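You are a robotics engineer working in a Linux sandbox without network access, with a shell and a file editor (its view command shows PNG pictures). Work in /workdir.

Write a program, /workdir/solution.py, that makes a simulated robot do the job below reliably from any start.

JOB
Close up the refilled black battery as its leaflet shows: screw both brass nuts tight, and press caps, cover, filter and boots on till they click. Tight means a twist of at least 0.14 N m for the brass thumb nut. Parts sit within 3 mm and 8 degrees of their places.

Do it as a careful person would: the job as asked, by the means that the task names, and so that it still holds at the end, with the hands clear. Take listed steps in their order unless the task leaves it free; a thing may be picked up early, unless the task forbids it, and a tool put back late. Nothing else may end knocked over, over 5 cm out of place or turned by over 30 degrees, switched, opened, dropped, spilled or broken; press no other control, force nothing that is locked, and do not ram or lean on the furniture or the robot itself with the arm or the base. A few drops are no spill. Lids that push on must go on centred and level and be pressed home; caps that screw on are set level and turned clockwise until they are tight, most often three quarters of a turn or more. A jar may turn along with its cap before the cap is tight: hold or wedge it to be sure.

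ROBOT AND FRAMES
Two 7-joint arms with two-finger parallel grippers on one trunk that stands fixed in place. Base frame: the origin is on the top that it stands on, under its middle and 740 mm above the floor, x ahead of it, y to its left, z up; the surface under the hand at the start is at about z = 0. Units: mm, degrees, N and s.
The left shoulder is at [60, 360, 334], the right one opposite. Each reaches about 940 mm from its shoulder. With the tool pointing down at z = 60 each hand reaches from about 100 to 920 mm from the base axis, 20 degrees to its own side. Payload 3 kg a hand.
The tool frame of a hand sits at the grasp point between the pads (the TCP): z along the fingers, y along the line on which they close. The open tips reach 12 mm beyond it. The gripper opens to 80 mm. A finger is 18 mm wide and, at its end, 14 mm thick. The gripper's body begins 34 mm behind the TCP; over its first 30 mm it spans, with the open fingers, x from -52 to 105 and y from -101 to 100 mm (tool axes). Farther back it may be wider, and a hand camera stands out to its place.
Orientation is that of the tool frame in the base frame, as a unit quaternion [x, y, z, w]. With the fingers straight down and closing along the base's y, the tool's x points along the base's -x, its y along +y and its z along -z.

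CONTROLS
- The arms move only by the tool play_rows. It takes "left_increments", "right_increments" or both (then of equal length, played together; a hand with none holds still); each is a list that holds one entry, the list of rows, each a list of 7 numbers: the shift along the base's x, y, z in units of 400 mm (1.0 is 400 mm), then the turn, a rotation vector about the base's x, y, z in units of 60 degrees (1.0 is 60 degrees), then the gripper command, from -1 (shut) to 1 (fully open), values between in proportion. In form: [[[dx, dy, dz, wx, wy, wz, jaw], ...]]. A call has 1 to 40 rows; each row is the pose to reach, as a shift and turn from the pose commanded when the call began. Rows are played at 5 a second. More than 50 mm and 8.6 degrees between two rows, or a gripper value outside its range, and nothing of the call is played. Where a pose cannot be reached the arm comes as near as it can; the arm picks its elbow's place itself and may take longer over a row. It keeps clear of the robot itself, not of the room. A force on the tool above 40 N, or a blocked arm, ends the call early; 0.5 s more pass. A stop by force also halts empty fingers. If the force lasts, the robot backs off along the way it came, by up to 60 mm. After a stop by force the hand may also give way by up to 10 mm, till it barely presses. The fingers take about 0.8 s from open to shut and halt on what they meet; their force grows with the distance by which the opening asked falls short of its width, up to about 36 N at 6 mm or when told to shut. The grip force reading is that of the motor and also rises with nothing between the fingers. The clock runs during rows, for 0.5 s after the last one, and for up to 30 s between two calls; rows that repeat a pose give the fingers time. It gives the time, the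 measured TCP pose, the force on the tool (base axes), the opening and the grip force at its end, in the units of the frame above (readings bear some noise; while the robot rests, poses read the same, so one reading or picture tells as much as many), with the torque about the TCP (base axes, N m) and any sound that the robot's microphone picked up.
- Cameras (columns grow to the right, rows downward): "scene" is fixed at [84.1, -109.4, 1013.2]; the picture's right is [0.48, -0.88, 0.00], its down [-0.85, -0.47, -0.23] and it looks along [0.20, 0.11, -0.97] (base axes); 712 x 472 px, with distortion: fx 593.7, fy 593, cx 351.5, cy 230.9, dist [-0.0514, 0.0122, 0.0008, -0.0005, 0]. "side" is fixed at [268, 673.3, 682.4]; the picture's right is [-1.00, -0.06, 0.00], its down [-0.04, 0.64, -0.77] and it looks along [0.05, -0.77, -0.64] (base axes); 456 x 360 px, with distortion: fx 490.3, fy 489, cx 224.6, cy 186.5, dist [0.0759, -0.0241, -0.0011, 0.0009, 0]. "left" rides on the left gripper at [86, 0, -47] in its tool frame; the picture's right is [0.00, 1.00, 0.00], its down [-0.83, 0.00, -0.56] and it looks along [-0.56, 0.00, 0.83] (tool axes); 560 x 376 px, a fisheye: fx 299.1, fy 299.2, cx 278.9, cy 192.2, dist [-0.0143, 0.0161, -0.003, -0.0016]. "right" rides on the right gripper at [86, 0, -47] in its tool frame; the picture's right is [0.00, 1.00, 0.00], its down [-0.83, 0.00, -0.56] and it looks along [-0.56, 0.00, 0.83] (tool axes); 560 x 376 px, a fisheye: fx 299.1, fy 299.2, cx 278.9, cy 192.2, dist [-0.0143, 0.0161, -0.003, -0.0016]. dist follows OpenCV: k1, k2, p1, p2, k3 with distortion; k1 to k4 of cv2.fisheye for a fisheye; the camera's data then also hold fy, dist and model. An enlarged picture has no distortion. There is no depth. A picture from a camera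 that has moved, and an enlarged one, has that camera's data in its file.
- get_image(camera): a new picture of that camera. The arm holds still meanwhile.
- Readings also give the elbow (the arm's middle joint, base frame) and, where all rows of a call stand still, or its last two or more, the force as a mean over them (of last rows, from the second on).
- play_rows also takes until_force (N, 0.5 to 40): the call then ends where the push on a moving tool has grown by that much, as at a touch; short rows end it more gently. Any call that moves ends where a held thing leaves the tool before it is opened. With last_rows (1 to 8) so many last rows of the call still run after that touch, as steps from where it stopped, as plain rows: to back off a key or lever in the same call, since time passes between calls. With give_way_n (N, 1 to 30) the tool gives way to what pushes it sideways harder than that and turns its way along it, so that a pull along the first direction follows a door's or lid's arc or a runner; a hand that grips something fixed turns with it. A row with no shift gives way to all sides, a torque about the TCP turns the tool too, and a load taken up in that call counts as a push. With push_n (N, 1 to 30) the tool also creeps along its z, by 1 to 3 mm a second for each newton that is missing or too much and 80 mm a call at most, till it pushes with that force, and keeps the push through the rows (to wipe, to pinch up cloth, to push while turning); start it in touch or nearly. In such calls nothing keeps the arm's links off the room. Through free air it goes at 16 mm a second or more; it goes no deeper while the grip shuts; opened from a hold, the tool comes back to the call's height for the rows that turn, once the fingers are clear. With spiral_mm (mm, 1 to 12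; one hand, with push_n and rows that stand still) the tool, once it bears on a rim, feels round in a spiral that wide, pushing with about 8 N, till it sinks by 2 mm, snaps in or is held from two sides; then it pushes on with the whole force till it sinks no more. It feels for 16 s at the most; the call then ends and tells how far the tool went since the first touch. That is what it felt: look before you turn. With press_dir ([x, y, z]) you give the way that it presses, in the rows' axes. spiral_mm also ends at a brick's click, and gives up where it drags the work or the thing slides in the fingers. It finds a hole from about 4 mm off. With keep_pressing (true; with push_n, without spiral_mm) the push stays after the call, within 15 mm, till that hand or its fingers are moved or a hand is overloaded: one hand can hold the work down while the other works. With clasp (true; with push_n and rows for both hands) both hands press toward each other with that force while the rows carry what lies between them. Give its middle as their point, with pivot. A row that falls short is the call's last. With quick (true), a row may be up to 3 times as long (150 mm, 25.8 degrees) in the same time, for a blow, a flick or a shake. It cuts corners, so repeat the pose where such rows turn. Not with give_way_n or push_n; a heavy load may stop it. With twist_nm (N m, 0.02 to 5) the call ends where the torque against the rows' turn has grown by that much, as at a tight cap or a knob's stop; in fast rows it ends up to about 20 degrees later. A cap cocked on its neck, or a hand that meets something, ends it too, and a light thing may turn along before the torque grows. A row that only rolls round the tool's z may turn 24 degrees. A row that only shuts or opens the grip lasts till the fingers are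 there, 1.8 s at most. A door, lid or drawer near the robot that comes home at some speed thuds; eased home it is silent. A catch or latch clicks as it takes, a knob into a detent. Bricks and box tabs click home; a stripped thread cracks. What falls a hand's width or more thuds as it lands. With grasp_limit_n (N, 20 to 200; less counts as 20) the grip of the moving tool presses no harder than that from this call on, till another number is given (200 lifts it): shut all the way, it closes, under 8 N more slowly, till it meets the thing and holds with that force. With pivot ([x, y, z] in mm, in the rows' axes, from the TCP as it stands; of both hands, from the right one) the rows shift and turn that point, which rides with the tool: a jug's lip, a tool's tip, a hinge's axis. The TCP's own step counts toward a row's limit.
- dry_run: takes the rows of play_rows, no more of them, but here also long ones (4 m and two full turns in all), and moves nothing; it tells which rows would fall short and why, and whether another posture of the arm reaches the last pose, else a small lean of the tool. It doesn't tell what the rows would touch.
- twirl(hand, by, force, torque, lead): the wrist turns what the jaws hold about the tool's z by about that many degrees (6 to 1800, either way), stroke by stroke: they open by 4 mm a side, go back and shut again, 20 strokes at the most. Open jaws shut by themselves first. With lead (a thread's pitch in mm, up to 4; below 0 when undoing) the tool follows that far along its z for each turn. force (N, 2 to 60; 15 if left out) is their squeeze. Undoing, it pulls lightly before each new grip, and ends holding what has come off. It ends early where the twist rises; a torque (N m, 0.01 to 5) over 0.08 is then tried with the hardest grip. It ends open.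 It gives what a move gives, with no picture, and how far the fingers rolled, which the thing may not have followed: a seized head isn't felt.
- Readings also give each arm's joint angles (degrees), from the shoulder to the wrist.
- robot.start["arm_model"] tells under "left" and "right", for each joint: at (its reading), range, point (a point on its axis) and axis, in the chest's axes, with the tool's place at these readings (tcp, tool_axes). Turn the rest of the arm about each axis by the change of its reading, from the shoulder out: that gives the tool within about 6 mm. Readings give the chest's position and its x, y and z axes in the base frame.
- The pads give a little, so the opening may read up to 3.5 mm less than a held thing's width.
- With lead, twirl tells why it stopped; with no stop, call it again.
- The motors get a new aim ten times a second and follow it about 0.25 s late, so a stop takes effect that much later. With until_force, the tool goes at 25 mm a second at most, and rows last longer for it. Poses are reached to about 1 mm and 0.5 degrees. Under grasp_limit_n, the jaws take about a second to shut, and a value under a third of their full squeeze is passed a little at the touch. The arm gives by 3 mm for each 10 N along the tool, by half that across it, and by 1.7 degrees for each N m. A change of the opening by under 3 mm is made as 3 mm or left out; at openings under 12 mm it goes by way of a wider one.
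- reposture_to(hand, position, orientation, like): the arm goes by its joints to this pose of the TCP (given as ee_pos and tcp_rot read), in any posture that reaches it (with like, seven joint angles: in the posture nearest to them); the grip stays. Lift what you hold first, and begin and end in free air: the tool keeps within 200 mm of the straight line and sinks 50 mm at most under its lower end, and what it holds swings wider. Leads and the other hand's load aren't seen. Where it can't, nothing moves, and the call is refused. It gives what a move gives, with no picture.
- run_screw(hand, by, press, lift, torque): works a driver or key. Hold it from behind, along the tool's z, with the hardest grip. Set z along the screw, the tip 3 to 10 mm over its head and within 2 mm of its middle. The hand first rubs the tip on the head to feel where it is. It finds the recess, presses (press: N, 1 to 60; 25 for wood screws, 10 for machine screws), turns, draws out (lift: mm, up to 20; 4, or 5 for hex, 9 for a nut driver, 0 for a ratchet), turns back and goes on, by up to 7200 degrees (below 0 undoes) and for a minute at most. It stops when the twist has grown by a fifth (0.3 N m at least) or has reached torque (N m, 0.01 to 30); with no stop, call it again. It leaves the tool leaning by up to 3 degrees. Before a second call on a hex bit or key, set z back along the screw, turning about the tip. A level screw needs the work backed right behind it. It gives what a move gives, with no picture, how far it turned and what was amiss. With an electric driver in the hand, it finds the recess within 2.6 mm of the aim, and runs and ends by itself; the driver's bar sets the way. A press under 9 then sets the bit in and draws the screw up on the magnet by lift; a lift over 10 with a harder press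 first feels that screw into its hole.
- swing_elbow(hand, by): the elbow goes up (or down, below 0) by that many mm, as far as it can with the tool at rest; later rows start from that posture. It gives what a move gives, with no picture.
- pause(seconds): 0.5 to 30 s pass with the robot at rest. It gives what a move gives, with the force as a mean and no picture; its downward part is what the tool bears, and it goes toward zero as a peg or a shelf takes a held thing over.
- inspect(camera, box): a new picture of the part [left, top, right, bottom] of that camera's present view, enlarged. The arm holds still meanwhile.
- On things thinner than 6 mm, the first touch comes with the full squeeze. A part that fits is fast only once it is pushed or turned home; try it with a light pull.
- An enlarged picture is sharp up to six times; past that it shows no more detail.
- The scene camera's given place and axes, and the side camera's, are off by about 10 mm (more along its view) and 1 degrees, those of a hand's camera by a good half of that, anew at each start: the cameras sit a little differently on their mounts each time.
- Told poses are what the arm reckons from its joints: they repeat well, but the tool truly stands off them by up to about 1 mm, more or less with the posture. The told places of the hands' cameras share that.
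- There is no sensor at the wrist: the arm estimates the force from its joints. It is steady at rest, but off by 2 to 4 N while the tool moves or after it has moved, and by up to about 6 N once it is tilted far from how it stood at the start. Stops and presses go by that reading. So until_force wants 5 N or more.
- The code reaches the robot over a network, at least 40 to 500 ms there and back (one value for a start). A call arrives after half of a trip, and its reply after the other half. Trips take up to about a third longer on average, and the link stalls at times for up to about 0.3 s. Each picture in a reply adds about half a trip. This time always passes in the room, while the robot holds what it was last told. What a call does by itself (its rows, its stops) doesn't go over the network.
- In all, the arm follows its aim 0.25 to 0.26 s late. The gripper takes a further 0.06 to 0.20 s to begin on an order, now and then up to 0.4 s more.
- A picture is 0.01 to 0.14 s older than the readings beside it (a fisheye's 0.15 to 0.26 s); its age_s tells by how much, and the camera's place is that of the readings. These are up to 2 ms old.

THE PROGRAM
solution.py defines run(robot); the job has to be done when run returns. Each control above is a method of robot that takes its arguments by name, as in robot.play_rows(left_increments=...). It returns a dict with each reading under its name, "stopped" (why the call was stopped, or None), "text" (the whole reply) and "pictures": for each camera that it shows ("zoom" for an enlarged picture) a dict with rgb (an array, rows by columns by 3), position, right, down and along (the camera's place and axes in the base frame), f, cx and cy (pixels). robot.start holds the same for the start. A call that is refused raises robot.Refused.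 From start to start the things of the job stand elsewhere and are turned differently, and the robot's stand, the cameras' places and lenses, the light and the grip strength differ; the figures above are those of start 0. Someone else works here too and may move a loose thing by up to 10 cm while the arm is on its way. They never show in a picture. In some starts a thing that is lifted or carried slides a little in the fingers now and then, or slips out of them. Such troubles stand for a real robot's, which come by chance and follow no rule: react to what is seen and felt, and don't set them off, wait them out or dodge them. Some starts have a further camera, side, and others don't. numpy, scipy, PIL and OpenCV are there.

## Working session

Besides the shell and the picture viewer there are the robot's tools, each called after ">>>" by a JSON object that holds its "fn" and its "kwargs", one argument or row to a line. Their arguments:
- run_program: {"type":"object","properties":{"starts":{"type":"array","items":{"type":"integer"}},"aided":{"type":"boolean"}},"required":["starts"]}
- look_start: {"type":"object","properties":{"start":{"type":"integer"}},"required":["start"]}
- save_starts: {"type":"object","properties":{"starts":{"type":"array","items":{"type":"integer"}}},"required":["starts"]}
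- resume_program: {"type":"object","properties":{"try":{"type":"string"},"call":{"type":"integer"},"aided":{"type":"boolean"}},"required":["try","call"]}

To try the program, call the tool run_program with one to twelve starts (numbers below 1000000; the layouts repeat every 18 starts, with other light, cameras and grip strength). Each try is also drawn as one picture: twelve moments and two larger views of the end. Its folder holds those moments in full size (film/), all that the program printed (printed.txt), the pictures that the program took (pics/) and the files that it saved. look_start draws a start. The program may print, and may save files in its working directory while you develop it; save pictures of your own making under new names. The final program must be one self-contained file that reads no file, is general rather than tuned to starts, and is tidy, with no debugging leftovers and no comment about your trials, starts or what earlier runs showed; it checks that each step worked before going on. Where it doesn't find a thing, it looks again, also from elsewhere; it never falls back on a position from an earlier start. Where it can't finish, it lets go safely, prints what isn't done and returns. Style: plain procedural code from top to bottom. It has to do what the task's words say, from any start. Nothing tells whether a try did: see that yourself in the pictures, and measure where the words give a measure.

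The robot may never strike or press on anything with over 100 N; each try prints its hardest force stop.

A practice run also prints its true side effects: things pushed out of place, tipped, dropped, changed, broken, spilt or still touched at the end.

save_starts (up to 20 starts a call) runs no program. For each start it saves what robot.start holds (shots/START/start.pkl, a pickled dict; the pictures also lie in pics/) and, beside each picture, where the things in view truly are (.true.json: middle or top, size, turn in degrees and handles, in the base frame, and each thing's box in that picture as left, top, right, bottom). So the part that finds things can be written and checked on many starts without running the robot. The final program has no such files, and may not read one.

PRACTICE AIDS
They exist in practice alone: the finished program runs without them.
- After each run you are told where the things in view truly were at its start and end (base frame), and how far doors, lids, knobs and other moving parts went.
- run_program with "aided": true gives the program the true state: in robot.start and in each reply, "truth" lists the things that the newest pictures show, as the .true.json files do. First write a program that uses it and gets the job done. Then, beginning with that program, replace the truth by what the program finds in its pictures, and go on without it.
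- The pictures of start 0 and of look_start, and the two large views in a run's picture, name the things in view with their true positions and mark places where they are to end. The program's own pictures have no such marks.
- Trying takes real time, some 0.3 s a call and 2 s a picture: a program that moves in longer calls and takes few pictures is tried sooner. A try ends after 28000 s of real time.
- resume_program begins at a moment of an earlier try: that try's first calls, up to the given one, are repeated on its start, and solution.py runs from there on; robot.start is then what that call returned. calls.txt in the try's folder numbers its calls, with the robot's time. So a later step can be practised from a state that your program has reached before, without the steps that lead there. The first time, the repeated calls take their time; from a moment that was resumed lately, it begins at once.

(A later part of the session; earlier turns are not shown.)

>>> {"fn": "run_program", "kwargs": {
  "starts": [207,208,209,210,211,212,213,214,215,216,217,218]
}}

```text
start 207: the program ran to its end; ended at 1511 s after 846 calls; force stops 1, the hardest at 43 N; side effects: none; picture: runs/059_start207/film.png
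truly, at the start (base frame, mm): refilled battery middle [269.0, -34.0, 58.0], turned 5.0 degrees; terminal spacer middle [204.0, 49.0, 5.0], turned -171.0 degrees; terminal spacer middle [132.0, -101.0, 5.0], turned 10.0 degrees; rubber valve cap middle [204.0, 264.0, 6.0], turned 127.0 degrees; rubber valve cap middle [264.0, 326.0, 6.0], turned 94.0 degrees; rubber valve cap middle [262.0, 208.0, 6.0], turned 41.0 degrees; rubber valve cap middle [385.0, 139.0, 6.0], turned -31.0 degrees; rubber valve cap middle [72.0, 130.0, 6.0], turned -116.0 degrees; rubber valve cap middle [393.0, 69.0, 6.0], turned 40.0 degrees; long valve cover middle [421.0, 251.0, 7.0], turned -77.0 degrees; white vent filter middle [439.0, -20.0, 9.0], turned -23.0 degrees; brass thumb nut middle [268.0, 77.0, 6.0], turned -2.0 degrees; brass thumb nut middle [181.0, 206.0, 6.0], turned 0.0 degrees; red terminal boot middle [309.0, 185.0, 15.0], turned 67.0 degrees; black terminal boot middle [128.0, 4.0, 15.0], turned 84.0 degrees; leaflet middle [601.0, 17.0, 133.0], turned -86.0 degrees
truly, at the end (base frame, mm): refilled battery middle [270.0, -32.0, 58.0], turned 5.0 degrees; terminal spacer middle [329.0, 3.0, 98.0], turned -161.0 degrees; terminal spacer middle [207.0, -8.0, 98.0], turned -164.0 degrees; rubber valve cap middle [330.0, -46.0, 86.0], turned 17.0 degrees; rubber valve cap middle [307.0, -48.0, 86.0], turned -21.0 degrees; rubber valve cap middle [236.0, -54.0, 86.0], turned 108.0 degrees; rubber valve cap middle [213.0, -56.0, 86.0], turned 50.0 degrees; rubber valve cap middle [260.0, -52.0, 86.0], turned -39.0 degrees; rubber valve cap middle [283.0, -50.0, 86.0], turned -6.0 degrees; long valve cover middle [272.0, -51.0, 87.0], turned 5.0 degrees; white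 vent filter middle [267.0, -1.0, 95.0], turned -62.0 degrees; brass thumb nut middle [206.0, -8.0, 108.0], turned -59.0 degrees; brass thumb nut middle [328.0, 3.0, 108.0], turned 39.0 degrees; red terminal boot middle [206.0, -8.0, 105.0], turned 104.0 degrees; black terminal boot middle [328.0, 3.0, 105.0], turned -74.0 degrees
cap: the cap is no longer where it was seen
spacer: the spacer slipped out of the fingers
nut: the nut slipped out of the fingers
nut: the nut rests otherwise than it seemed from afar
The battery is closed up.

start 208: the program ran to its end; ended at 1367 s after 754 calls; force stops 0; side effects: none; picture: runs/059_start208/film.png
truly, at the start (base frame, mm): refilled battery middle [271.0, -16.0, 58.0], turned -93.0 degrees; terminal spacer middle [362.0, -16.0, 5.0], turned -106.0 degrees; terminal spacer middle [389.0, -154.0, 5.0], turned 120.0 degrees; rubber valve cap middle [283.0, -156.0, 6.0], turned -17.0 degrees; rubber valve cap middle [451.0, -34.0, 6.0], turned -140.0 degrees; rubber valve cap middle [313.0, 228.0, 6.0], turned 4.0 degrees; rubber valve cap middle [166.0, 78.0, 6.0], turned -13.0 degrees; rubber valve cap middle [177.0, -6.0, 6.0], turned -89.0 degrees; rubber valve cap middle [49.0, 149.0, 6.0], turned -163.0 degrees; long valve cover middle [429.0, 80.0, 7.0], turned 107.0 degrees; white vent filter middle [228.0, -161.0, 9.0], turned -29.0 degrees; brass thumb nut middle [88.0, -108.0, 6.0], turned 137.0 degrees; brass thumb nut middle [376.0, -56.0, 6.0], turned -180.0 degrees; red terminal boot middle [253.0, -251.0, 15.0], turned 173.0 degrees; black terminal boot middle [451.0, -142.0, 15.0], turned -139.0 degrees; plate pack middle [371.0, -316.0, 60.0], turned -90.0 degrees
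truly, at the end (base frame, mm): refilled battery middle [271.0, -15.0, 58.0], turned -93.0 degrees; terminal spacer middle [298.0, -78.0, 98.0], turned 4.0 degrees; terminal spacer middle [305.0, 45.0, 98.0], turned 118.0 degrees; rubber valve cap middle [251.0, -49.0, 86.0], turned -19.0 degrees; rubber valve cap middle [253.0, -2.0, 86.0], turned -72.0 degrees; rubber valve cap middle [256.0, 45.0, 86.0], turned -21.0 degrees; rubber valve cap middle [252.0, -25.0, 86.0], turned 61.0 degrees; rubber valve cap middle [249.0, -72.0, 86.0], turned -89.0 degrees; rubber valve cap middle [254.0, 21.0, 86.0], turned 152.0 degrees; long valve cover middle [252.0, -14.0, 87.0], turned 87.0 degrees; white vent filter middle [302.0, -16.0, 95.0], turned 61.0 degrees; brass thumb nut middle [305.0, 45.0, 108.0], turned 119.0 degrees; brass thumb nut middle [298.0, -77.0, 108.0], turned -92.0 degrees; red terminal boot middle [305.0, 45.0, 105.0], turned -177.0 degrees; black terminal boot middle [298.0, -77.0, 105.0], turned 169.0 degrees
cap: the hand met something on its way down
The battery is closed up.

start 209: the program ran to its end; ended at 1757 s after 782 calls; force stops 0; side effects: none; picture: runs/059_start209/film.png
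truly, at the start (base frame, mm): refilled battery middle [332.0, -65.0, 58.0], turned 178.0 degrees; terminal spacer middle [202.0, -110.0, 5.0], turned 178.0 degrees; terminal spacer middle [510.0, -245.0, 5.0], turned -74.0 degrees; rubber valve cap middle [261.0, -155.0, 6.0], turned 108.0 degrees; rubber valve cap middle [196.0, 9.0, 6.0], turned -175.0 degrees; rubber valve cap middle [119.0, -97.0, 6.0], turned -86.0 degrees; rubber valve cap middle [146.0, 253.0, 6.0], turned 98.0 degrees; rubber valve cap middle [220.0, 192.0, 6.0], turned 63.0 degrees; rubber valve cap middle [180.0, 145.0, 6.0], turned 6.0 degrees; long valve cover middle [394.0, 73.0, 7.0], turned -180.0 degrees; white vent filter middle [252.0, 145.0, 9.0], turned -164.0 degrees; brass thumb nut middle [265.0, 63.0, 6.0], turned -118.0 degrees; brass thumb nut middle [88.0, -45.0, 6.0], turned 69.0 degrees; red terminal boot middle [436.0, 137.0, 15.0], turned 43.0 degrees; black terminal boot middle [208.0, -155.0, 15.0], turned -147.0 degrees; leaflet middle [587.0, 15.0, 133.0], turned -91.0 degrees
truly, at the end (base frame, mm): refilled battery middle [333.0, -66.0, 58.0], turned 178.0 degrees; terminal spacer middle [392.0, -98.0, 98.0], turned 96.0 degrees; terminal spacer middle [271.0, -93.0, 98.0], turned 1.0 degrees; rubber valve cap middle [298.0, -46.0, 86.0], turned -108.0 degrees; rubber valve cap middle [345.0, -47.0, 86.0], turned 76.0 degrees; rubber valve cap middle [321.0, -46.0, 86.0], turned -167.0 degrees; rubber valve cap middle [274.0, -45.0, 86.0], turned 143.0 degrees; rubber valve cap middle [392.0, -49.0, 86.0], turned -56.0 degrees; rubber valve cap middle [368.0, -48.0, 86.0], turned -116.0 degrees; long valve cover middle [333.0, -47.0, 87.0], turned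 178.0 degrees; white vent filter middle [332.0, -97.0, 95.0], turned -171.0 degrees; brass thumb nut middle [393.0, -98.0, 108.0], turned 160.0 degrees; brass thumb nut middle [271.0, -94.0, 108.0], turned 105.0 degrees; red terminal boot middle [393.0, -98.0, 105.0], turned 22.0 degrees; black terminal boot middle [271.0, -94.0, 105.0], turned 163.0 degrees
cap: stopped in row 4 (left hand): the arm was blocked (arm near the other arm); the commanded pose is now the measured one
nut: the nut slipped out of the fingers
nut: the nut rests otherwise than it seemed from afar
The battery is closed up.

start 210: the program ran to its end; ended at 1422 s after 744 calls; force stops 0; side effects: none; picture: runs/059_start210/film.png
truly, at the start (base frame, mm): refilled battery middle [296.0, -20.0, 58.0], turned -92.0 degrees; terminal spacer middle [218.0, 36.0, 5.0], turned -63.0 degrees; terminal spacer middle [244.0, -139.0, 5.0], turned -81.0 degrees; rubber valve cap middle [371.0, 47.0, 6.0], turned 111.0 degrees; rubber valve cap middle [464.0, -15.0, 6.0], turned 165.0 degrees; rubber valve cap middle [214.0, -55.0, 6.0], turned -36.0 degrees; rubber valve cap middle [445.0, 79.0, 6.0], turned -21.0 degrees; rubber valve cap middle [311.0, 268.0, 6.0], turned -144.0 degrees; rubber valve cap middle [213.0, 261.0, 6.0], turned -29.0 degrees; long valve cover middle [294.0, 168.0, 7.0], turned -135.0 degrees; white vent filter middle [446.0, -203.0, 9.0], turned 153.0 degrees; brass thumb nut middle [372.0, -10.0, 6.0], turned -65.0 degrees; brass thumb nut middle [426.0, -22.0, 6.0], turned 35.0 degrees; red terminal boot middle [412.0, 162.0, 15.0], turned 41.0 degrees; black terminal boot middle [182.0, 139.0, 15.0], turned 38.0 degrees; leaflet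 middle [600.0, -103.0, 133.0], turned -94.0 degrees
truly, at the end (base frame, mm): refilled battery middle [297.0, -20.0, 58.0], turned -92.0 degrees; terminal spacer middle [325.0, -83.0, 98.0], turned -130.0 degrees; terminal spacer middle [329.0, 40.0, 98.0], turned -85.0 degrees; rubber valve cap middle [277.0, -55.0, 86.0], turned 36.0 degrees; rubber valve cap middle [279.0, 16.0, 86.0], turned -119.0 degrees; rubber valve cap middle [276.0, -78.0, 86.0], turned -106.0 degrees; rubber valve cap middle [280.0, 39.0, 86.0], turned 75.0 degrees; rubber valve cap middle [278.0, -8.0, 86.0], turned -170.0 degrees; rubber valve cap middle [278.0, -31.0, 86.0], turned 51.0 degrees; long valve cover middle [278.0, -20.0, 87.0], turned -92.0 degrees; white vent filter middle [328.0, -21.0, 95.0], turned 135.0 degrees; brass thumb nut middle [325.0, -82.0, 108.0], turned -114.0 degrees; brass thumb nut middle [329.0, 40.0, 108.0], turned -65.0 degrees; red terminal boot middle [329.0, 40.0, 105.0], turned 18.0 degrees; black terminal boot middle [325.0, -82.0, 105.0], turned 28.0 degrees
cap: the arm fell short of its aim
The battery is closed up.

start 211: the program ran to its end; ended at 1697 s after 932 calls; force stops 1, the hardest at 70 N; side effects: none; picture: runs/059_start211/film.png
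truly, at the start (base frame, mm): refilled battery middle [301.0, -123.0, 58.0], turned 8.0 degrees; terminal spacer middle [233.0, 101.0, 5.0], turned 28.0 degrees; terminal spacer middle [193.0, -184.0, 5.0], turned -56.0 degrees; rubber valve cap middle [237.0, 141.0, 6.0], turned -43.0 degrees; rubber valve cap middle [407.0, 138.0, 6.0], turned 178.0 degrees; rubber valve cap middle [143.0, 68.0, 6.0], turned 12.0 degrees; rubber valve cap middle [397.0, 179.0, 6.0], turned 169.0 degrees; rubber valve cap middle [278.0, 236.0, 6.0], turned -15.0 degrees; rubber valve cap middle [43.0, 75.0, 6.0], turned -73.0 degrees; long valve cover middle [385.0, 36.0, 7.0], turned -94.0 degrees; white vent filter middle [374.0, -254.0, 9.0], turned -80.0 degrees; brass thumb nut middle [424.0, -231.0, 6.0], turned 165.0 degrees; brass thumb nut middle [316.0, -246.0, 6.0], turned 141.0 degrees; red terminal boot middle [282.0, 36.0, 15.0], turned 128.0 degrees; black terminal boot middle [287.0, -39.0, 15.0], turned 81.0 degrees; plate pack middle [371.0, -316.0, 60.0], turned -90.0 degrees
truly, at the end (base frame, mm): refilled battery middle [295.0, -80.0, 58.0], turned 8.0 degrees; terminal spacer middle [351.0, -42.0, 98.0], turned -40.0 degrees; terminal spacer middle [230.0, -59.0, 98.0], turned -160.0 degrees; rubber valve cap middle [309.0, -97.0, 86.0], turned -74.0 degrees; rubber valve cap middle [263.0, -104.0, 86.0], turned 66.0 degrees; rubber valve cap middle [286.0, -101.0, 86.0], turned -40.0 degrees; rubber valve cap middle [239.0, -107.0, 86.0], turned 11.0 degrees; rubber valve cap middle [332.0, -94.0, 86.0], turned -122.0 degrees; rubber valve cap middle [356.0, -91.0, 86.0], turned 164.0 degrees; long valve cover middle [298.0, -99.0, 87.0], turned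 -172.0 degrees; white vent filter middle [291.0, -50.0, 95.0], turned -88.0 degrees; brass thumb nut middle [230.0, -59.0, 108.0], turned 22.0 degrees; brass thumb nut middle [351.0, -42.0, 108.0], turned -140.0 degrees; red terminal boot middle [230.0, -59.0, 105.0], turned 136.0 degrees; black terminal boot middle [351.0, -42.0, 105.0], turned -150.0 degrees
cap: the cap is no longer where it was seen
red boot: the red boot slipped out of the fingers
red boot: the red boot slipped out of the fingers
The battery is closed up.

start 212: the program ran to its end; ended at 962 s after 586 calls; force stops 0; side effects: none; picture: runs/059_start212/film.png
truly, at the start (base frame, mm): refilled battery middle [298.0, -20.0, 58.0], turned -90.0 degrees; terminal spacer middle [219.0, 86.0, 5.0], turned 131.0 degrees; terminal spacer middle [399.0, -194.0, 5.0], turned -58.0 degrees; rubber valve cap middle [269.0, 164.0, 6.0], turned 148.0 degrees; rubber valve cap middle [236.0, 239.0, 6.0], turned -2.0 degrees; rubber valve cap middle [408.0, 25.0, 6.0], turned 53.0 degrees; rubber valve cap middle [218.0, 131.0, 6.0], turned -122.0 degrees; rubber valve cap middle [249.0, -143.0, 6.0], turned -48.0 degrees; rubber valve cap middle [435.0, 171.0, 6.0], turned 19.0 degrees; long valve cover middle [365.0, 205.0, 7.0], turned 77.0 degrees; white vent filter middle [168.0, -90.0, 9.0], turned 133.0 degrees; brass thumb nut middle [385.0, 99.0, 6.0], turned -145.0 degrees; brass thumb nut middle [189.0, -175.0, 6.0], turned 137.0 degrees; red terminal boot middle [295.0, -180.0, 15.0], turned 78.0 degrees; black terminal boot middle [418.0, -137.0, 15.0], turned -4.0 degrees; leaflet middle [602.0, -21.0, 133.0], turned -89.0 degrees
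truly, at the end (base frame, mm): refilled battery middle [303.0, -20.0, 58.0], turned -89.0 degrees; terminal spacer middle [335.0, -80.0, 98.0], turned 134.0 degrees; terminal spacer middle [332.0, 42.0, 98.0], turned -57.0 degrees; rubber valve cap middle [283.0, 15.0, 86.0], turned 102.0 degrees; rubber valve cap middle [283.0, 38.0, 86.0], turned -20.0 degrees; rubber valve cap middle [285.0, -56.0, 86.0], turned -15.0 degrees; rubber valve cap middle [284.0, -9.0, 86.0], turned -115.0 degrees; rubber valve cap middle [285.0, -79.0, 86.0], turned -167.0 degrees; rubber valve cap middle [284.0, -32.0, 86.0], turned 85.0 degrees; long valve cover middle [284.0, -20.0, 87.0], turned 91.0 degrees; white vent filter middle [334.0, -19.0, 95.0], turned 147.0 degrees; brass thumb nut middle [332.0, 42.0, 108.0], turned -158.0 degrees; brass thumb nut middle [334.0, -80.0, 108.0], turned 138.0 degrees; red terminal boot middle [332.0, 42.0, 105.0], turned 147.0 degrees; black terminal boot middle [334.0, -80.0, 105.0], turned 80.0 degrees
The battery is closed up.

start 213: the program ran to its end; ended at 1639 s after 817 calls; force stops 0; side effects: none; picture: runs/059_start213/film.png
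truly, at the start (base frame, mm): refilled battery middle [136.0, 115.0, 58.0], turned 16.0 degrees; terminal spacer middle [421.0, -192.0, 5.0], turned -91.0 degrees; terminal spacer middle [238.0, -321.0, 5.0], turned -45.0 degrees; rubber valve cap middle [474.0, -46.0, 6.0], turned 66.0 degrees; rubber valve cap middle [245.0, -265.0, 6.0], turned -5.0 degrees; rubber valve cap middle [465.0, -162.0, 6.0], turned -15.0 degrees; rubber valve cap middle [379.0, -232.0, 6.0], turned -168.0 degrees; rubber valve cap middle [273.0, 85.0, 6.0], turned 23.0 degrees; rubber valve cap middle [180.0, 6.0, 6.0], turned -149.0 degrees; long valve cover middle [374.0, 131.0, 7.0], turned -64.0 degrees; white vent filter middle [255.0, -127.0, 9.0], turned 49.0 degrees; brass thumb nut middle [88.0, -97.0, 6.0], turned -127.0 degrees; brass thumb nut middle [310.0, -332.0, 6.0], turned 37.0 degrees; red terminal boot middle [355.0, -53.0, 15.0], turned 12.0 degrees; black terminal boot middle [425.0, -233.0, 15.0], turned -139.0 degrees; leaflet middle [623.0, -54.0, 133.0], turned -87.0 degrees
truly, at the end (base frame, mm): refilled battery middle [135.0, 114.0, 58.0], turned 17.0 degrees; terminal spacer middle [67.0, 125.0, 98.0], turned -18.0 degrees; terminal spacer middle [184.0, 160.0, 98.0], turned -74.0 degrees; rubber valve cap middle [129.0, 93.0, 86.0], turned 74.0 degrees; rubber valve cap middle [197.0, 113.0, 86.0], turned -73.0 degrees; rubber valve cap middle [107.0, 86.0, 86.0], turned 158.0 degrees; rubber valve cap middle [174.0, 106.0, 86.0], turned -171.0 degrees; rubber valve cap middle [152.0, 99.0, 86.0], turned 95.0 degrees; rubber valve cap middle [84.0, 79.0, 86.0], turned -61.0 degrees; long valve cover middle [140.0, 96.0, 87.0], turned 17.0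 degrees; white vent filter middle [126.0, 144.0, 95.0], turned 70.0 degrees; brass thumb nut middle [68.0, 125.0, 108.0], turned 48.0 degrees; brass thumb nut middle [185.0, 161.0, 108.0], turned -1.0 degrees; red terminal boot middle [68.0, 125.0, 105.0], turned 130.0 degrees; black terminal boot middle [185.0, 161.0, 105.0], turned -148.0 degrees
red boot: the red boot is no longer where it was seen
The battery is closed up.

start 214: the program ran to its end; ended at 1524 s after 869 calls; force stops 0; side effects: none; picture: runs/059_start214/film.png
truly, at the start (base frame, mm): refilled battery middle [292.0, -64.0, 58.0], turned 90.0 degrees; terminal spacer middle [431.0, -211.0, 5.0], turned -168.0 degrees; rubber valve cap middle [91.0, 160.0, 6.0], turned -95.0 degrees; rubber valve cap middle [237.0, 158.0, 6.0], turned 160.0 degrees; rubber valve cap middle [178.0, 141.0, 6.0], turned 96.0 degrees; rubber valve cap middle [135.0, -106.0, 6.0], turned -124.0 degrees; rubber valve cap middle [179.0, -97.0, 6.0], turned -140.0 degrees; rubber valve cap middle [386.0, 85.0, 6.0], turned 159.0 degrees; long valve cover middle [441.0, 39.0, 7.0], turned 85.0 degrees; white vent filter middle [282.0, -276.0, 9.0], turned 63.0 degrees; brass thumb nut middle [80.0, -242.0, 6.0], turned -173.0 degrees; brass thumb nut middle [309.0, 42.0, 6.0], turned -103.0 degrees; red terminal boot middle [367.0, -183.0, 15.0], turned 121.0 degrees; black terminal boot middle [207.0, -200.0, 15.0], turned -40.0 degrees; leaflet middle [604.0, -95.0, 133.0], turned -89.0 degrees; plate pack middle [371.0, -366.0, 60.0], turned -90.0 degrees
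truly, at the end (base frame, mm): refilled battery middle [290.0, -63.0, 58.0], turned 90.0 degrees; terminal spacer middle [260.0, -124.0, 98.0], turned 89.0 degrees; terminal spacer middle [260.0, -2.0, 98.0], turned -166.0 degrees; long valve cover middle [309.0, -63.0, 87.0], turned 90.0 degrees; white vent filter middle [259.0, -63.0, 95.0], turned 41.0 degrees; brass thumb nut middle [260.0, -2.0, 108.0], turned 71.0 degrees; brass thumb nut middle [259.0, -124.0, 108.0], turned -148.0 degrees; red terminal boot middle [259.0, -124.0, 105.0], turned 101.0 degrees; black terminal boot middle [260.0, -2.0, 105.0], turned -61.0 degrees
nut: the hand met something on its way down
The battery is closed up.

start 215: the program ran to its end; ended at 1706 s after 952 calls; force stops 0; side effects: none; picture: runs/059_start215/film.png
truly, at the start (base frame, mm): refilled battery middle [274.0, -56.0, 58.0], turned 98.0 degrees; terminal spacer middle [390.0, -122.0, 5.0], turned -24.0 degrees; terminal spacer middle [432.0, -242.0, 5.0], turned 137.0 degrees; rubber valve cap middle [168.0, 148.0, 6.0], turned 142.0 degrees; rubber valve cap middle [216.0, 96.0, 6.0], turned 134.0 degrees; rubber valve cap middle [267.0, 238.0, 6.0], turned 150.0 degrees; rubber valve cap middle [215.0, 225.0, 6.0], turned 6.0 degrees; rubber valve cap middle [148.0, 4.0, 6.0], turned 18.0 degrees; rubber valve cap middle [194.0, -144.0, 6.0], turned 137.0 degrees; long valve cover middle [370.0, 184.0, 7.0], turned -79.0 degrees; white vent filter middle [316.0, -250.0, 9.0], turned 79.0 degrees; brass thumb nut middle [366.0, -84.0, 6.0], turned -3.0 degrees; brass thumb nut middle [394.0, -238.0, 6.0], turned -174.0 degrees; red terminal boot middle [323.0, -202.0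, 15.0], turned -145.0 degrees; black terminal boot middle [94.0, -46.0, 15.0], turned -138.0 degrees; steel knurled nut middle [287.0, 468.0, 138.0], turned -78.0 degrees
truly, at the end (base frame, mm): refilled battery middle [272.0, -55.0, 58.0], turned 98.0 degrees; terminal spacer middle [251.0, -121.0, 98.0], turned 44.0 degrees; terminal spacer middle [234.0, 1.0, 98.0], turned 70.0 degrees; rubber valve cap middle [293.0, -64.0, 86.0], turned 145.0 degrees; rubber valve cap middle [296.0, -88.0, 86.0], turned 151.0 degrees; rubber valve cap middle [283.0, 6.0, 86.0], turned 161.0 degrees; rubber valve cap middle [289.0, -41.0, 86.0], turned -8.0 degrees; rubber valve cap middle [299.0, -111.0, 86.0], turned -18.0 degrees; rubber valve cap middle [286.0, -18.0, 86.0], turned -140.0 degrees; long valve cover middle [291.0, -53.0, 87.0], turned -82.0 degrees; white vent filter middle [242.0, -60.0, 95.0], turned 129.0 degrees; brass thumb nut middle [234.0, 1.0, 108.0], turned -78.0 degrees; brass thumb nut middle [251.0, -120.0, 108.0], turned 156.0 degrees; red terminal boot middle [251.0, -120.0, 105.0], turned -150.0 degrees; black terminal boot middle [234.0, 1.0, 105.0], turned -70.0 degrees
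cap: the cap is no longer where it was seen
black boot: the arm fell short of its aim
black boot: the black boot slipped out of the fingers
The battery is closed up.

start 216: the program ran to its end; ended at 1435 s after 833 calls; force stops 0; side effects: none; picture: runs/059_start216/film.png
truly, at the start (base frame, mm): refilled battery middle [305.0, 13.0, 58.0], turned 96.0 degrees; terminal spacer middle [248.0, -257.0, 5.0], turned -154.0 degrees; terminal spacer middle [325.0, -209.0, 5.0], turned -71.0 degrees; rubber valve cap middle [385.0, 208.0, 6.0], turned 132.0 degrees; rubber valve cap middle [204.0, 106.0, 6.0], turned -94.0 degrees; rubber valve cap middle [209.0, 1.0, 6.0], turned 18.0 degrees; rubber valve cap middle [216.0, 46.0, 6.0], turned 117.0 degrees; rubber valve cap middle [171.0, 117.0, 6.0], turned -31.0 degrees; rubber valve cap middle [159.0, 184.0, 6.0], turned -177.0 degrees; long valve cover middle [413.0, 69.0, 7.0], turned -100.0 degrees; white vent filter middle [110.0, 26.0, 9.0], turned -26.0 degrees; brass thumb nut middle [284.0, 141.0, 6.0], turned 70.0 degrees; brass thumb nut middle [359.0, -166.0, 6.0], turned -42.0 degrees; red terminal boot middle [171.0, 50.0, 15.0], turned 145.0 degrees; black terminal boot middle [349.0, -257.0, 15.0], turned -1.0 degrees; leaflet middle [589.0, -37.0, 133.0], turned -87.0 degrees
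truly, at the end (base frame, mm): refilled battery middle [304.0, 14.0, 58.0], turned 96.0 degrees; terminal spacer middle [268.0, 71.0, 98.0], turned 157.0 degrees; terminal spacer middle [281.0, -50.0, 98.0], turned -84.0 degrees; rubber valve cap middle [326.0, -19.0, 86.0], turned 119.0 degrees; rubber valve cap middle [321.0, 28.0, 86.0], turned 170.0 degrees; rubber valve cap middle [319.0, 51.0, 86.0], turned -20.0 degrees; rubber valve cap middle [316.0, 74.0, 86.0], turned 76.0 degrees; rubber valve cap middle [324.0, 4.0, 86.0], turned -121.0 degrees; rubber valve cap middle [329.0, -43.0, 86.0], turned 153.0 degrees; long valve cover middle [323.0, 16.0, 87.0], turned -84.0 degrees; white vent filter middle [273.0, 11.0, 95.0], turned -64.0 degrees; brass thumb nut middle [268.0, 71.0, 108.0], turned 97.0 degrees; brass thumb nut middle [280.0, -50.0, 108.0], turned -51.0 degrees; red terminal boot middle [280.0, -50.0, 105.0], turned -150.0 degrees; black terminal boot middle [268.0, 71.0, 105.0], turned 118.0 degrees
The battery is closed up.

start 217: the program ran to its end; ended at 1484 s after 832 calls; force stops 0; side effects: none; picture: runs/059_start217/film.png
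truly, at the start (base frame, mm): refilled battery middle [228.0, -79.0, 58.0], turned -85.0 degrees; terminal spacer middle [120.0, -168.0, 5.0], turned -69.0 degrees; terminal spacer middle [91.0, 0.0, 5.0], turned 20.0 degrees; rubber valve cap middle [198.0, 122.0, 6.0], turned -62.0 degrees; rubber valve cap middle [439.0, 118.0, 6.0], turned -37.0 degrees; rubber valve cap middle [307.0, -129.0, 6.0], turned 129.0 degrees; rubber valve cap middle [142.0, 131.0, 6.0], turned 157.0 degrees; rubber valve cap middle [309.0, -68.0, 6.0], turned 167.0 degrees; rubber valve cap middle [60.0, -56.0, 6.0], turned 155.0 degrees; long valve cover middle [319.0, 234.0, 7.0], turned -80.0 degrees; white vent filter middle [259.0, 57.0, 9.0], turned 147.0 degrees; brass thumb nut middle [142.0, -66.0, 6.0], turned 107.0 degrees; brass thumb nut middle [297.0, -205.0, 6.0], turned -123.0 degrees; red terminal boot middle [21.0, -100.0, 15.0], turned 156.0 degrees; black terminal boot middle [334.0, -292.0, 15.0], turned 147.0 degrees; leaflet middle [555.0, -145.0, 133.0], turned -87.0 degrees
truly, at the end (base frame, mm): refilled battery middle [229.0, -79.0, 58.0], turned -85.0 degrees; terminal spacer middle [264.0, -137.0, 98.0], turned -31.0 degrees; terminal spacer middle [255.0, -16.0, 98.0], turned 15.0 degrees; rubber valve cap middle [207.0, -46.0, 86.0], turned -88.0 degrees; rubber valve cap middle [209.0, -69.0, 86.0], turned -45.0 degrees; rubber valve cap middle [215.0, -139.0, 86.0], turned 143.0 degrees; rubber valve cap middle [205.0, -22.0, 86.0], turned 126.0 degrees; rubber valve cap middle [211.0, -92.0, 86.0], turned 163.0 degrees; rubber valve cap middle [213.0, -116.0, 86.0], turned -103.0 degrees; long valve cover middle [210.0, -81.0, 87.0],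 turned -85.0 degrees; white vent filter middle [260.0, -77.0, 95.0], turned 159.0 degrees; brass thumb nut middle [264.0, -138.0, 108.0], turned -126.0 degrees; brass thumb nut middle [254.0, -16.0, 108.0], turned -165.0 degrees; red terminal boot middle [254.0, -16.0, 105.0], turned 103.0 degrees; black terminal boot middle [264.0, -138.0, 105.0], turned -159.0 degrees
cap: the arm fell short of its aim
nut: the nut is no longer where it was seen
The battery is closed up.

start 218: the program ran to its end; ended at 1787 s after 977 calls; force stops 0; side effects: none; picture: runs/059_start218/film.png
truly, at the start (base frame, mm): refilled battery middle [152.0, -78.0, 58.0], turned 154.0 degrees; terminal spacer middle [186.0, 66.0, 5.0], turned 163.0 degrees; terminal spacer middle [340.0, -122.0, 5.0], turned -28.0 degrees; rubber valve cap middle [245.0, 35.0, 6.0], turned 8.0 degrees; rubber valve cap middle [226.0, -178.0, 6.0], turned -71.0 degrees; rubber valve cap middle [369.0, -70.0, 6.0], turned 38.0 degrees; rubber valve cap middle [-3.0, -198.0, 6.0], turned 154.0 degrees; rubber valve cap middle [382.0, 16.0, 6.0], turned -52.0 degrees; rubber valve cap middle [355.0, -238.0, 6.0], turned -14.0 degrees; long valve cover middle [331.0, 77.0, 7.0], turned -90.0 degrees; white vent filter middle [186.0, -298.0, 9.0], turned -85.0 degrees; brass thumb nut middle [290.0, -259.0, 6.0], turned 98.0 degrees; brass thumb nut middle [158.0, -250.0, 6.0], turned -143.0 degrees; red terminal boot middle [243.0, -244.0, 15.0], turned 106.0 degrees; black terminal boot middle [375.0, -293.0, 15.0], turned 41.0 degrees; leaflet middle [553.0, -54.0, 133.0], turned -86.0 degrees
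truly, at the end (base frame, mm): refilled battery middle [152.0, -79.0, 58.0], turned 154.0 degrees; terminal spacer middle [84.0, -79.0, 98.0], turned 110.0 degrees; terminal spacer middle [194.0, -133.0, 98.0], turned -17.0 degrees; rubber valve cap middle [192.0, -77.0, 86.0], turned 91.0 degrees; rubber valve cap middle [108.0, -36.0, 86.0], turned -169.0 degrees; rubber valve cap middle [129.0, -46.0, 86.0], turned -38.0 degrees; rubber valve cap middle [150.0, -57.0, 86.0], turned 45.0 degrees; rubber valve cap middle [171.0, -67.0, 86.0], turned -73.0 degrees; rubber valve cap middle [213.0, -88.0, 86.0], turned 65.0 degrees; long valve cover middle [160.0, -62.0, 87.0], turned -26.0 degrees; white vent filter middle [138.0, -107.0, 95.0], turned -84.0 degrees; brass thumb nut middle [194.0, -133.0, 108.0], turned -175.0 degrees; brass thumb nut middle [84.0, -79.0, 108.0], turned -143.0 degrees; red terminal boot middle [194.0, -133.0, 105.0], turned 65.0 degrees; black terminal boot middle [84.0, -79.0, 105.0], turned 51.0 degrees
cap: the cap is no longer where it was seen
black boot: the black boot slipped out of the fingers
black boot: the arm fell short of its aim
red boot: the red boot slipped out of the fingers
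red boot: the fingers did not close on the red boot
The battery is closed up.
```

View /workdir/runs/059_start211/film.png

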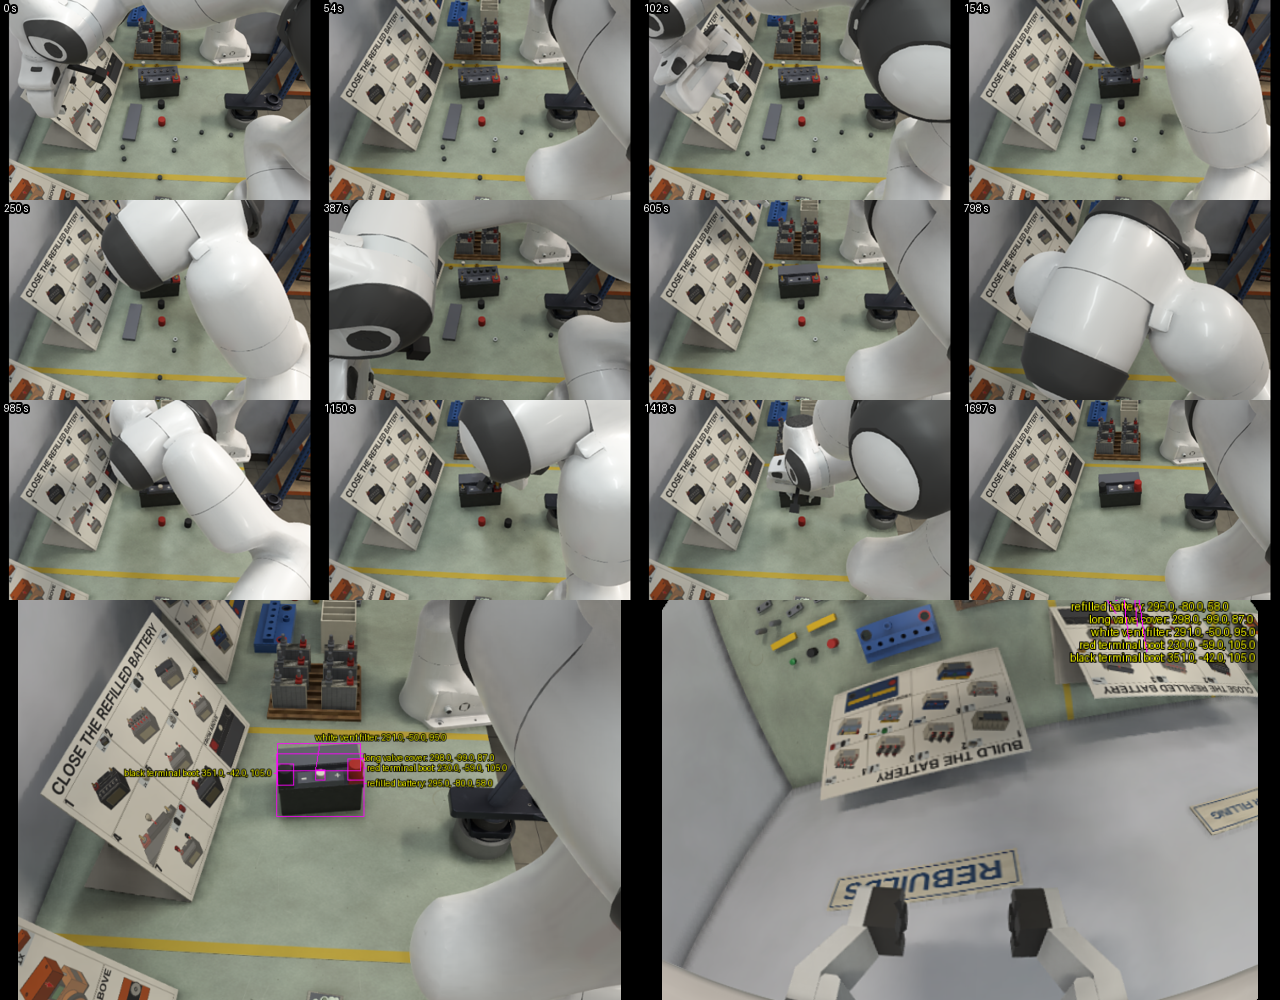

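```bash
cd /workdir; ls runs/059_start211 | head; head -c 600 runs/059_start211/calls.txt; echo; grep -n -i -E "stop" runs/059_start211/calls.txt | cut -c1-200 | head -20; cat dev/u14.py
```

```text
calls.txt
film
film.png
pics
printed.txt
solution.py
1 0.2 s get_image
2 0.3 s get_image
3 0.4 s dry_run
4 1.9 s play_rows
5 2.0 s dry_run
6 3.6 s play_rows
7 3.9 s dry_run
8 7.6 s play_rows
9 10.9 s reposture_to
10 11.0 s dry_run
11 14.8 s play_rows
12 15.7 s play_rows
13 15.8 s inspect
14 15.9 s inspect
15 16.0 s get_image
16 16.3 s inspect
17 16.4 s get_image
18 17.4 s dry_run
19 21.2 s play_rows
20 21.2 s inspect
21 21.3 s get_image
22 22.2 s dry_run
23 26.0 s play_rows
24 26.0 s inspect
25 26.1 s get_image
26 27.0 s dry_run
27 30.8 s play_rows
28 30.8 s inspect
29 30.9 s get_image
30 32.2 s dry_run
31 36.0 s play_rows
32 36.0 s inspect
33 3
import re,glob,sys
for f in sorted(sum([glob.glob('/workdir/runs/%s*/trace.txt'%a) for a in sys.argv[1:]],[])):
    L=open(f).read().split('\n'); out=[]; pend=[]; rows=[]
    for i,l in enumerate(L):
        g=re.search(r'limit at (\d+) N',l)
        if g and l[0].isdigit(): pend.append(l.split()[2].replace('press<press_on_top','top').replace('press<set_on','held')+':'+g[1]+'s'*('snap' in l))
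        if l.startswith('== STEP'):
            out+=[l.split()[2]+'/'+p for p in pend]; pend=[]
    if out: print(f.split('/')[-2].replace('_start','/'),' '.join(out))
```

```bash
cd /workdir && python3 dev/u14.py 035 037 042 049 050 051 054 057 058; cat src/70_fit.py
```

```text
035/112 cap/top:50s
035/70 cover/slide_cover<fetch:40
035/76 cover/top:61
037/118 cover/slide_cover<fetch:40
042/130 cap/top:44s
042/133 cover/held:41s
042/135 cap/top:40s cover/held:73s
042/136 cap/top:44s
049/142 cover/slide_cover<fetch:40
049/145 black/close_jaw<pick_up:67
050/144 cover/slide_cover<fetch:40
050/153 cap/top:48s cap/top:43s cap/top:69s
050/156 cover/close_jaw<pick_up:40
050/158 cap/top:40s black/close_jaw<pick_up:44
050/160 cover/slide_cover<fetch:40
051/162 cover/press_on_top:75 cover/top:52 cover/top:40
051/164 black/held:40s
051/165 cap/top:47s
051/169 cap/top:50s
054/171 cap/top:50s
054/172 cap/top:44s
054/173 cap/top:40s
054/178 cover/slide_cover<fetch:40
057/187 cap/top:56s
057/189 cap/top:48s
057/193 black/pick_up<fetch:40
058/196 cover/slide_cover<fetch:40
058/200 cap/top:40s


# ---------------------------------------------------------------- fitting a part

# A part is going on once it is this deep past the level at which it enters, and on once it is this near to home.
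ENTERED = {"cap": 2.0, "cover": -1.0, "filter": 0.9, "spacer": 2.0, "nut": 2.0, "black boot": 2.0, "red boot": 2.0}
SHORT_OF_HOME = {"cap": 4.5, "cover": 4.0, "filter": 6.5, "spacer": 6.0, "nut": 9.5, "black boot": 4.5, "red boot": 4.5}
NUDGES = ((0, 0), (0, 0), (1.3, 0), (-1.3, 0), (0, 1.1), (0, -1.1), (2.6, 0), (-2.6, 0))
COVER_PLAY = (0, 2.0, -2.0, 0)  # along its length the cover goes on farther from its place than it clicks
PRESSES = ((30, 30), (24, 34), (34, 34))  # the force aimed at and that to stop at: a brief, a lasting and a hard one
NUT_TURNS = 6.6  # the thread takes six
NUT_TWIST = 0.28  # N m, with room for what the arm's reckoning is off by


def seat_point(job, step, level):
    return on_battery(job["battery"], (*step[1], level))


def foot_level(job):
    """The height of the held part's foot in the battery's frame."""
    position, rotation = tool_pose(job, job["held"]["hand"])
    return (position + rotation @ job["held"]["foot"])[2] - job["battery"][2]


def seat_options(job, step, held):
    """Ways to hold a part on its place that leave the fingers room: cost, hand, the stances above and at it."""
    kind, _, home, mouth = step
    hand, maps = held["hand"], padded_maps(height_map(job))
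    seat = seat_point(job, step, home + 1.5)
    fingers = np.zeros((0, 3)) if kind in ("cap", "cover") else finger_points(open_width(kind))
    options = []
    for turned in (0, 180) if kind == "cover" else range(0, 360, 10):
        stance = holding_stance(held, seat, wrist_heading(hand, seat, job["battery"][3] + turned))
        cost = strain(hand, stance) + apart(stance[:3] + attitude(stance) @ CAMERA, job["battery"]) / 80
        if kind == "cap":
            cost += abs(wrap(turned, 180)) / 5 if abs(wrap(turned, 180)) <= 20 else np.inf
        cost += 0.2 * crowding(maps, hand, raised(stance, 2), fingers)
        options.append((cost, hand, [raised(stance, max(mouth + 35, 140) - home), stance]))
    return options


def seat_grips(job, step):
    """The hands that can best bring a part to its place, and their tilt: none, unless an arm's foot is in the way."""
    costs = {}
    for hand, tilt in itertools.product(HANDS, (0, -20, 36)):
        stance = grip_stance(hand, {"kind": step[0]}, (0, 0), 0, tilt)
        options = seat_options(job, step, {"hand": hand, "foot": -stance[:3] @ attitude(stance), "release": tilt})
        costs[hand, tilt] = (min(50, *(option[0] for option in options)) + abs(tilt) / 4
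                             + 3 * (hand not in fitters(job)) + 20 * job["unfit"].count((hand, tilt)))
    best = min(costs, key=costs.get)
    return [hand for hand in HANDS if costs[hand, best[1]] < costs[best] + 3], best[1]


def go_over_seat(job, step, held):
    heading = stance_of(job, held["hand"])[3]
    if not go_first_reachable(job, [(cost + abs(stances[0][3] - heading) / 180, hand, stances)
                                    for cost, hand, stances in seat_options(job, step, held)]):
        job["unfit"].append((held["hand"], held["release"]))
        raise Setback(f"the {step[0]}'s place is out of this hand's reach")


def sight_battery(job, hand, step):
    """Measure the battery's pose from close by. Gives False if it had to be sought from afar."""
    here, middle = stance_of(job, hand), on_battery(job["battery"], (step[1][0] / 2, step[1][1] / 2, 90))
    for aside in (-45, 45) if step[0] == "cover" else (0, -45, 45):  # what the hand holds may hide the lid
        if aside:
            go_any_way(job, hand, [here + [*(turn("z", job["battery"][3]) @ (0, aside, 15)), 0, 0]])
        if note_battery(job, look_at(job, hand, middle, 100)):
            return True
    last, job["battery"] = job["battery"], None
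    job["lost near"] = last[:2]
    rise(job, hand, UNSEEN)
    if not search(job, lambda: job["battery"] is not None):
        job["battery"] = last
        raise Setback("the battery is not to be seen")
    return False


def bring_in(job, step, nudge):
    """Lower the held part onto its place, with the aim nudged along the tool's x and y. Gives True if it went on."""
    held, (kind, _, home, mouth) = job["held"], step
    hand = held["hand"]
    go_over_seat(job, step, held)
    before = job["battery"]
    if not sight_battery(job, hand, step) or apart(before, job["battery"]) > 10:
        return False
    heading = stance_of(job, hand)[3]
    if kind == "cover":
        heading += wrap(job["battery"][3] - heading, 180)

    def aim(level):
        stance = holding_stance(held, seat_point(job, step, level) + turn("z", heading) @ (*nudge, 0), heading)
        return [at_level(stance, max(stance[2], job["battery"][2] + RIBS + 1.3 + below_tcp(stance[4])))]

    clear = 100 if kind == "cover" else mouth + 3
    follow(job, hand, aim(foot_level(job)))
    follow(job, hand, aim(clear + 14), 5.0, until_force=9)
    measure_hold(job)
    follow(job, hand, aim(clear + 9) + aim(clear), 3.0, until_force=9)
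    follow(job, hand, aim(max(mouth - 5, home)), 1.2, until_force=13)
    if foot_level(job) < mouth - ENTERED[kind]:
        follow(job, hand, aim(home), 2.0, until_force=12 if kind == "filter" else 7)
        if foot_level(job) < home + SHORT_OF_HOME[kind]:
            if kind == "cap" and job["now"][hand + "_grip_width"] < 13.5:  # on the neck it would be round again
                raise Setback("the cap has slid back in the fingers")
            return True
    follow(job, hand, aim(clear + 14), 6.0)
    return False


def press(job, hand, depth, force, limit):
    """From a touch, push down slowly with about this force, on a part that has this far to go."""
    here = stance_of(job, hand)
    follow(job, hand, [np.r_[job["aim"][hand][:2], here[2] - depth - force / 3, here[3:]]], 0.7,
           until_force=limit - np.clip(job["now"][hand + "_ft_force"][2], 1, 20))


def press_on_top(job, hand, step, along, forces):
    """Press on a part that sits on its place, with the tips of the shut fingers."""
    kind, (x, y), home, _ = step
    top = on_battery(job["battery"], (x + along, y, home + thing_block({"kind": kind})[2]))
    tilt = job["set on"]["release"]
    stance = holding_stance({"foot": (-9.3 * np.sign(tilt), 0, TIP), "release": tilt}, top, stance_of(job, hand)[3])
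    rise(job, hand, stance[2] + 25)
    set_jaw(job, hand, 0)
    follow(job, hand, [raised(stance, 25), raised(stance, SHORT_OF_HOME[kind] + 1)], 4.0, until_force=9)
    follow(job, hand, [stance], 0.5, until_force=6)
    press(job, hand, stance_of(job, hand)[2] - stance[2], *forces)
    rise(job, hand, stance[2] + 25)


def free_turn(job, hand, stance, way):
    """How far the hand can turn one way about its upright axis."""
    maps, fingers = padded_maps(fixed_heights(job) * ~job["explained"]), finger_points(open_width("nut"))

    def possible(angle):
        joint = job["now"][hand + "_joint angles"][6] + HANDS[hand] * angle
        return -195 < joint < 105 and crowding(maps, hand, stance + [0, 0, 0, angle, 0], fingers) < 5

    turns = list(itertools.takewhile(possible, way * np.arange(10, 241, 10)))
    while turns and not in_reach(job, hand, [stance + [0, 0, 0, angle, 0] for angle in turns]):
        turns = turns[:-2]
    return turns[-1] if turns else 0


def roll(job, hand, angle, sink, step, **options):
    """Turn the hand about its upright axis, and lower it meanwhile. Gives True if the twist asked for stopped it."""
    count = int(np.ceil(abs(angle) / step)) + 1
    rows = [[0, 0, -sink * share / 400, 0, 0, angle * share / 60, job["jaw"][hand] / 40 - 1]
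            for share in np.minimum(np.arange(1, count + 2) / count, 1).tolist()]
    stopped = play(job, hand, rows, **options)["stopped"]
    if stopped and "limit" in stopped:
        raise Setback(stopped)
    return bool(stopped and options)


def stroke(job, hand, start, angle, squeeze, **options):
    """Grip the nut, turn it clockwise and let go."""
    roll(job, hand, start[3] - stance_of(job, hand)[3], job["aim"][hand][2] - start[2], 22)
    if np.linalg.norm(stance_of(job, hand) - start) > 1.2:
        follow(job, hand, [start])
    gripped = set_jaw(job, hand, 0, grasp_limit_n=squeeze) > 15
    stopped = gripped and roll(job, hand, -angle, angle / 240, angle / 14, **options)
    set_jaw(job, hand, open_width("nut"), grasp_limit_n=200)
    if not gripped:
        raise Setback("the fingers did not close on the nut")
    return stopped


def screw_tight(job, hand, step, turns):
    """Run the nut down with a light grip, then turn on with the hardest till the fingers slip, and try the twist."""
    centre = np.r_[seat_point(job, step, step[2] + 3.0 + TIP), stance_of(job, hand)[3], 0]
    follow(job, hand, [at_level(centre, stance_of(job, hand)[2]), centre], 2.0, until_force=9)
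    back, forth = free_turn(job, hand, centre, 1), free_turn(job, hand, centre, -1)
    angle = min(back - forth, 240)
    if angle < 40:
        raise Setback("the hand has no room to turn the nut")
    start = centre + [0, 0, 0, np.clip(angle / 2, angle + forth, back), 0]
    for _ in range(int(np.ceil(turns * 360 / angle))):
        stroke(job, hand, start, angle, 20)
    start = centre + [0, 0, 0, np.clip(20, 40 + forth, back), 0]
    for _ in range(3):
        stroke(job, hand, start, 30, 200)
    if not any(stroke(job, hand, start, 40, 200, twist_nm=NUT_TWIST) for _ in range(5)):
        raise Setback("the nut is not tight")


def seen_above_home(job, hand, step):
    """See that the part is on its place, if need be from other sides. Gives its height above home."""
    kind, _, home, _ = step
    length, _, height = thing_block({"kind": kind})
    rise(job, hand, home + height + 45)
    for swing in (0, 20, -40):
        if swing:
            follow(job, hand, way_to(job, hand, stance_of(job, hand) + [0, 0, 12, swing, 0]))
            note_battery(job, look_at(job, hand, on_battery(job["battery"], (0, 0, 90)), 110))
        foot = seat_point(job, step, home)
        view = look_at(job, hand, foot + height / 2 * UP, length + 25)
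        edges = (cover_edges(view, foot, turn("z", job["battery"][3])) if kind == "cover"
                 else part_edges(view, kind, foot))
        shift, score = fit_along(view, edges, np.array([tool_pose(job, hand)[1][:, 1], UP]), (2.0, 9.0))
        if score > 0.45 and shift[2] > -3:
            return shift[2]
    job["set on"], job["lost near"] = None, foot[:2]
    raise Setback(f"the {kind} is not on its place")


def set_on(job, step, clicks):
    """Fetch the step's part and leave it on its place. The cover and the boots are pressed as they are held."""
    kind = step[0]
    fetch(job, kind, *seat_grips(job, step))
    for along in COVER_PLAY if kind == "cover" else (0,):
        job["set on"] = None
        if not any(bring_in(job, step, (x + along, y)) for x, y in NUDGES):
            raise Setback(f"the {kind} does not go onto its place")
        job["set on"] = held = job["held"]
        if kind in ("cover", "black boot", "red boot"):
            set_jaw(job, held["hand"], 0, grasp_limit_n=20 if kind == "cover" else 200)  # a light grip softens the snap
            for force in (16, 23, 30):
                if job["clicks"] < clicks:
                    press(job, held["hand"], 1.5, force, force)
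        if job["clicks"] >= clicks:
            break
    let_go(job, 47.5 if kind == "cover" else None)


def fit_part(job, step, clicks):
    """Set the part on, unless it is there already, and make it fast: so many clicks must have been heard by then."""
    kind, turns = step[0], NUT_TURNS
    if job["set on"]:
        hand = job["set on"]["hand"]
        go_over_seat(job, step, job["set on"])
        if not sight_battery(job, hand, step):
            go_over_seat(job, step, job["set on"])
        set_jaw(job, hand, open_width(kind))
        turns = seen_above_home(job, hand, step) + 1
    else:
        set_on(job, step, clicks)
        hand = job["set on"]["hand"]
    if kind == "nut":
        screw_tight(job, hand, step, turns)
    for forces, along in itertools.product(PRESSES, (0, -45, 45) if kind == "cover" else (0, -1.2, 1.2)):
        if job["clicks"] < clicks:
            press_on_top(job, hand, step, along, forces)
    if job["clicks"] < clicks:
        raise Setback(f"the {kind} has not clicked")
    if kind in BORE and seen_above_home(job, hand, step) > (2.5 if kind == "nut" else SHORT_OF_HOME[kind]):
        raise Setback(f"the {kind} is not down")
    rise(job, hand, 150)
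```

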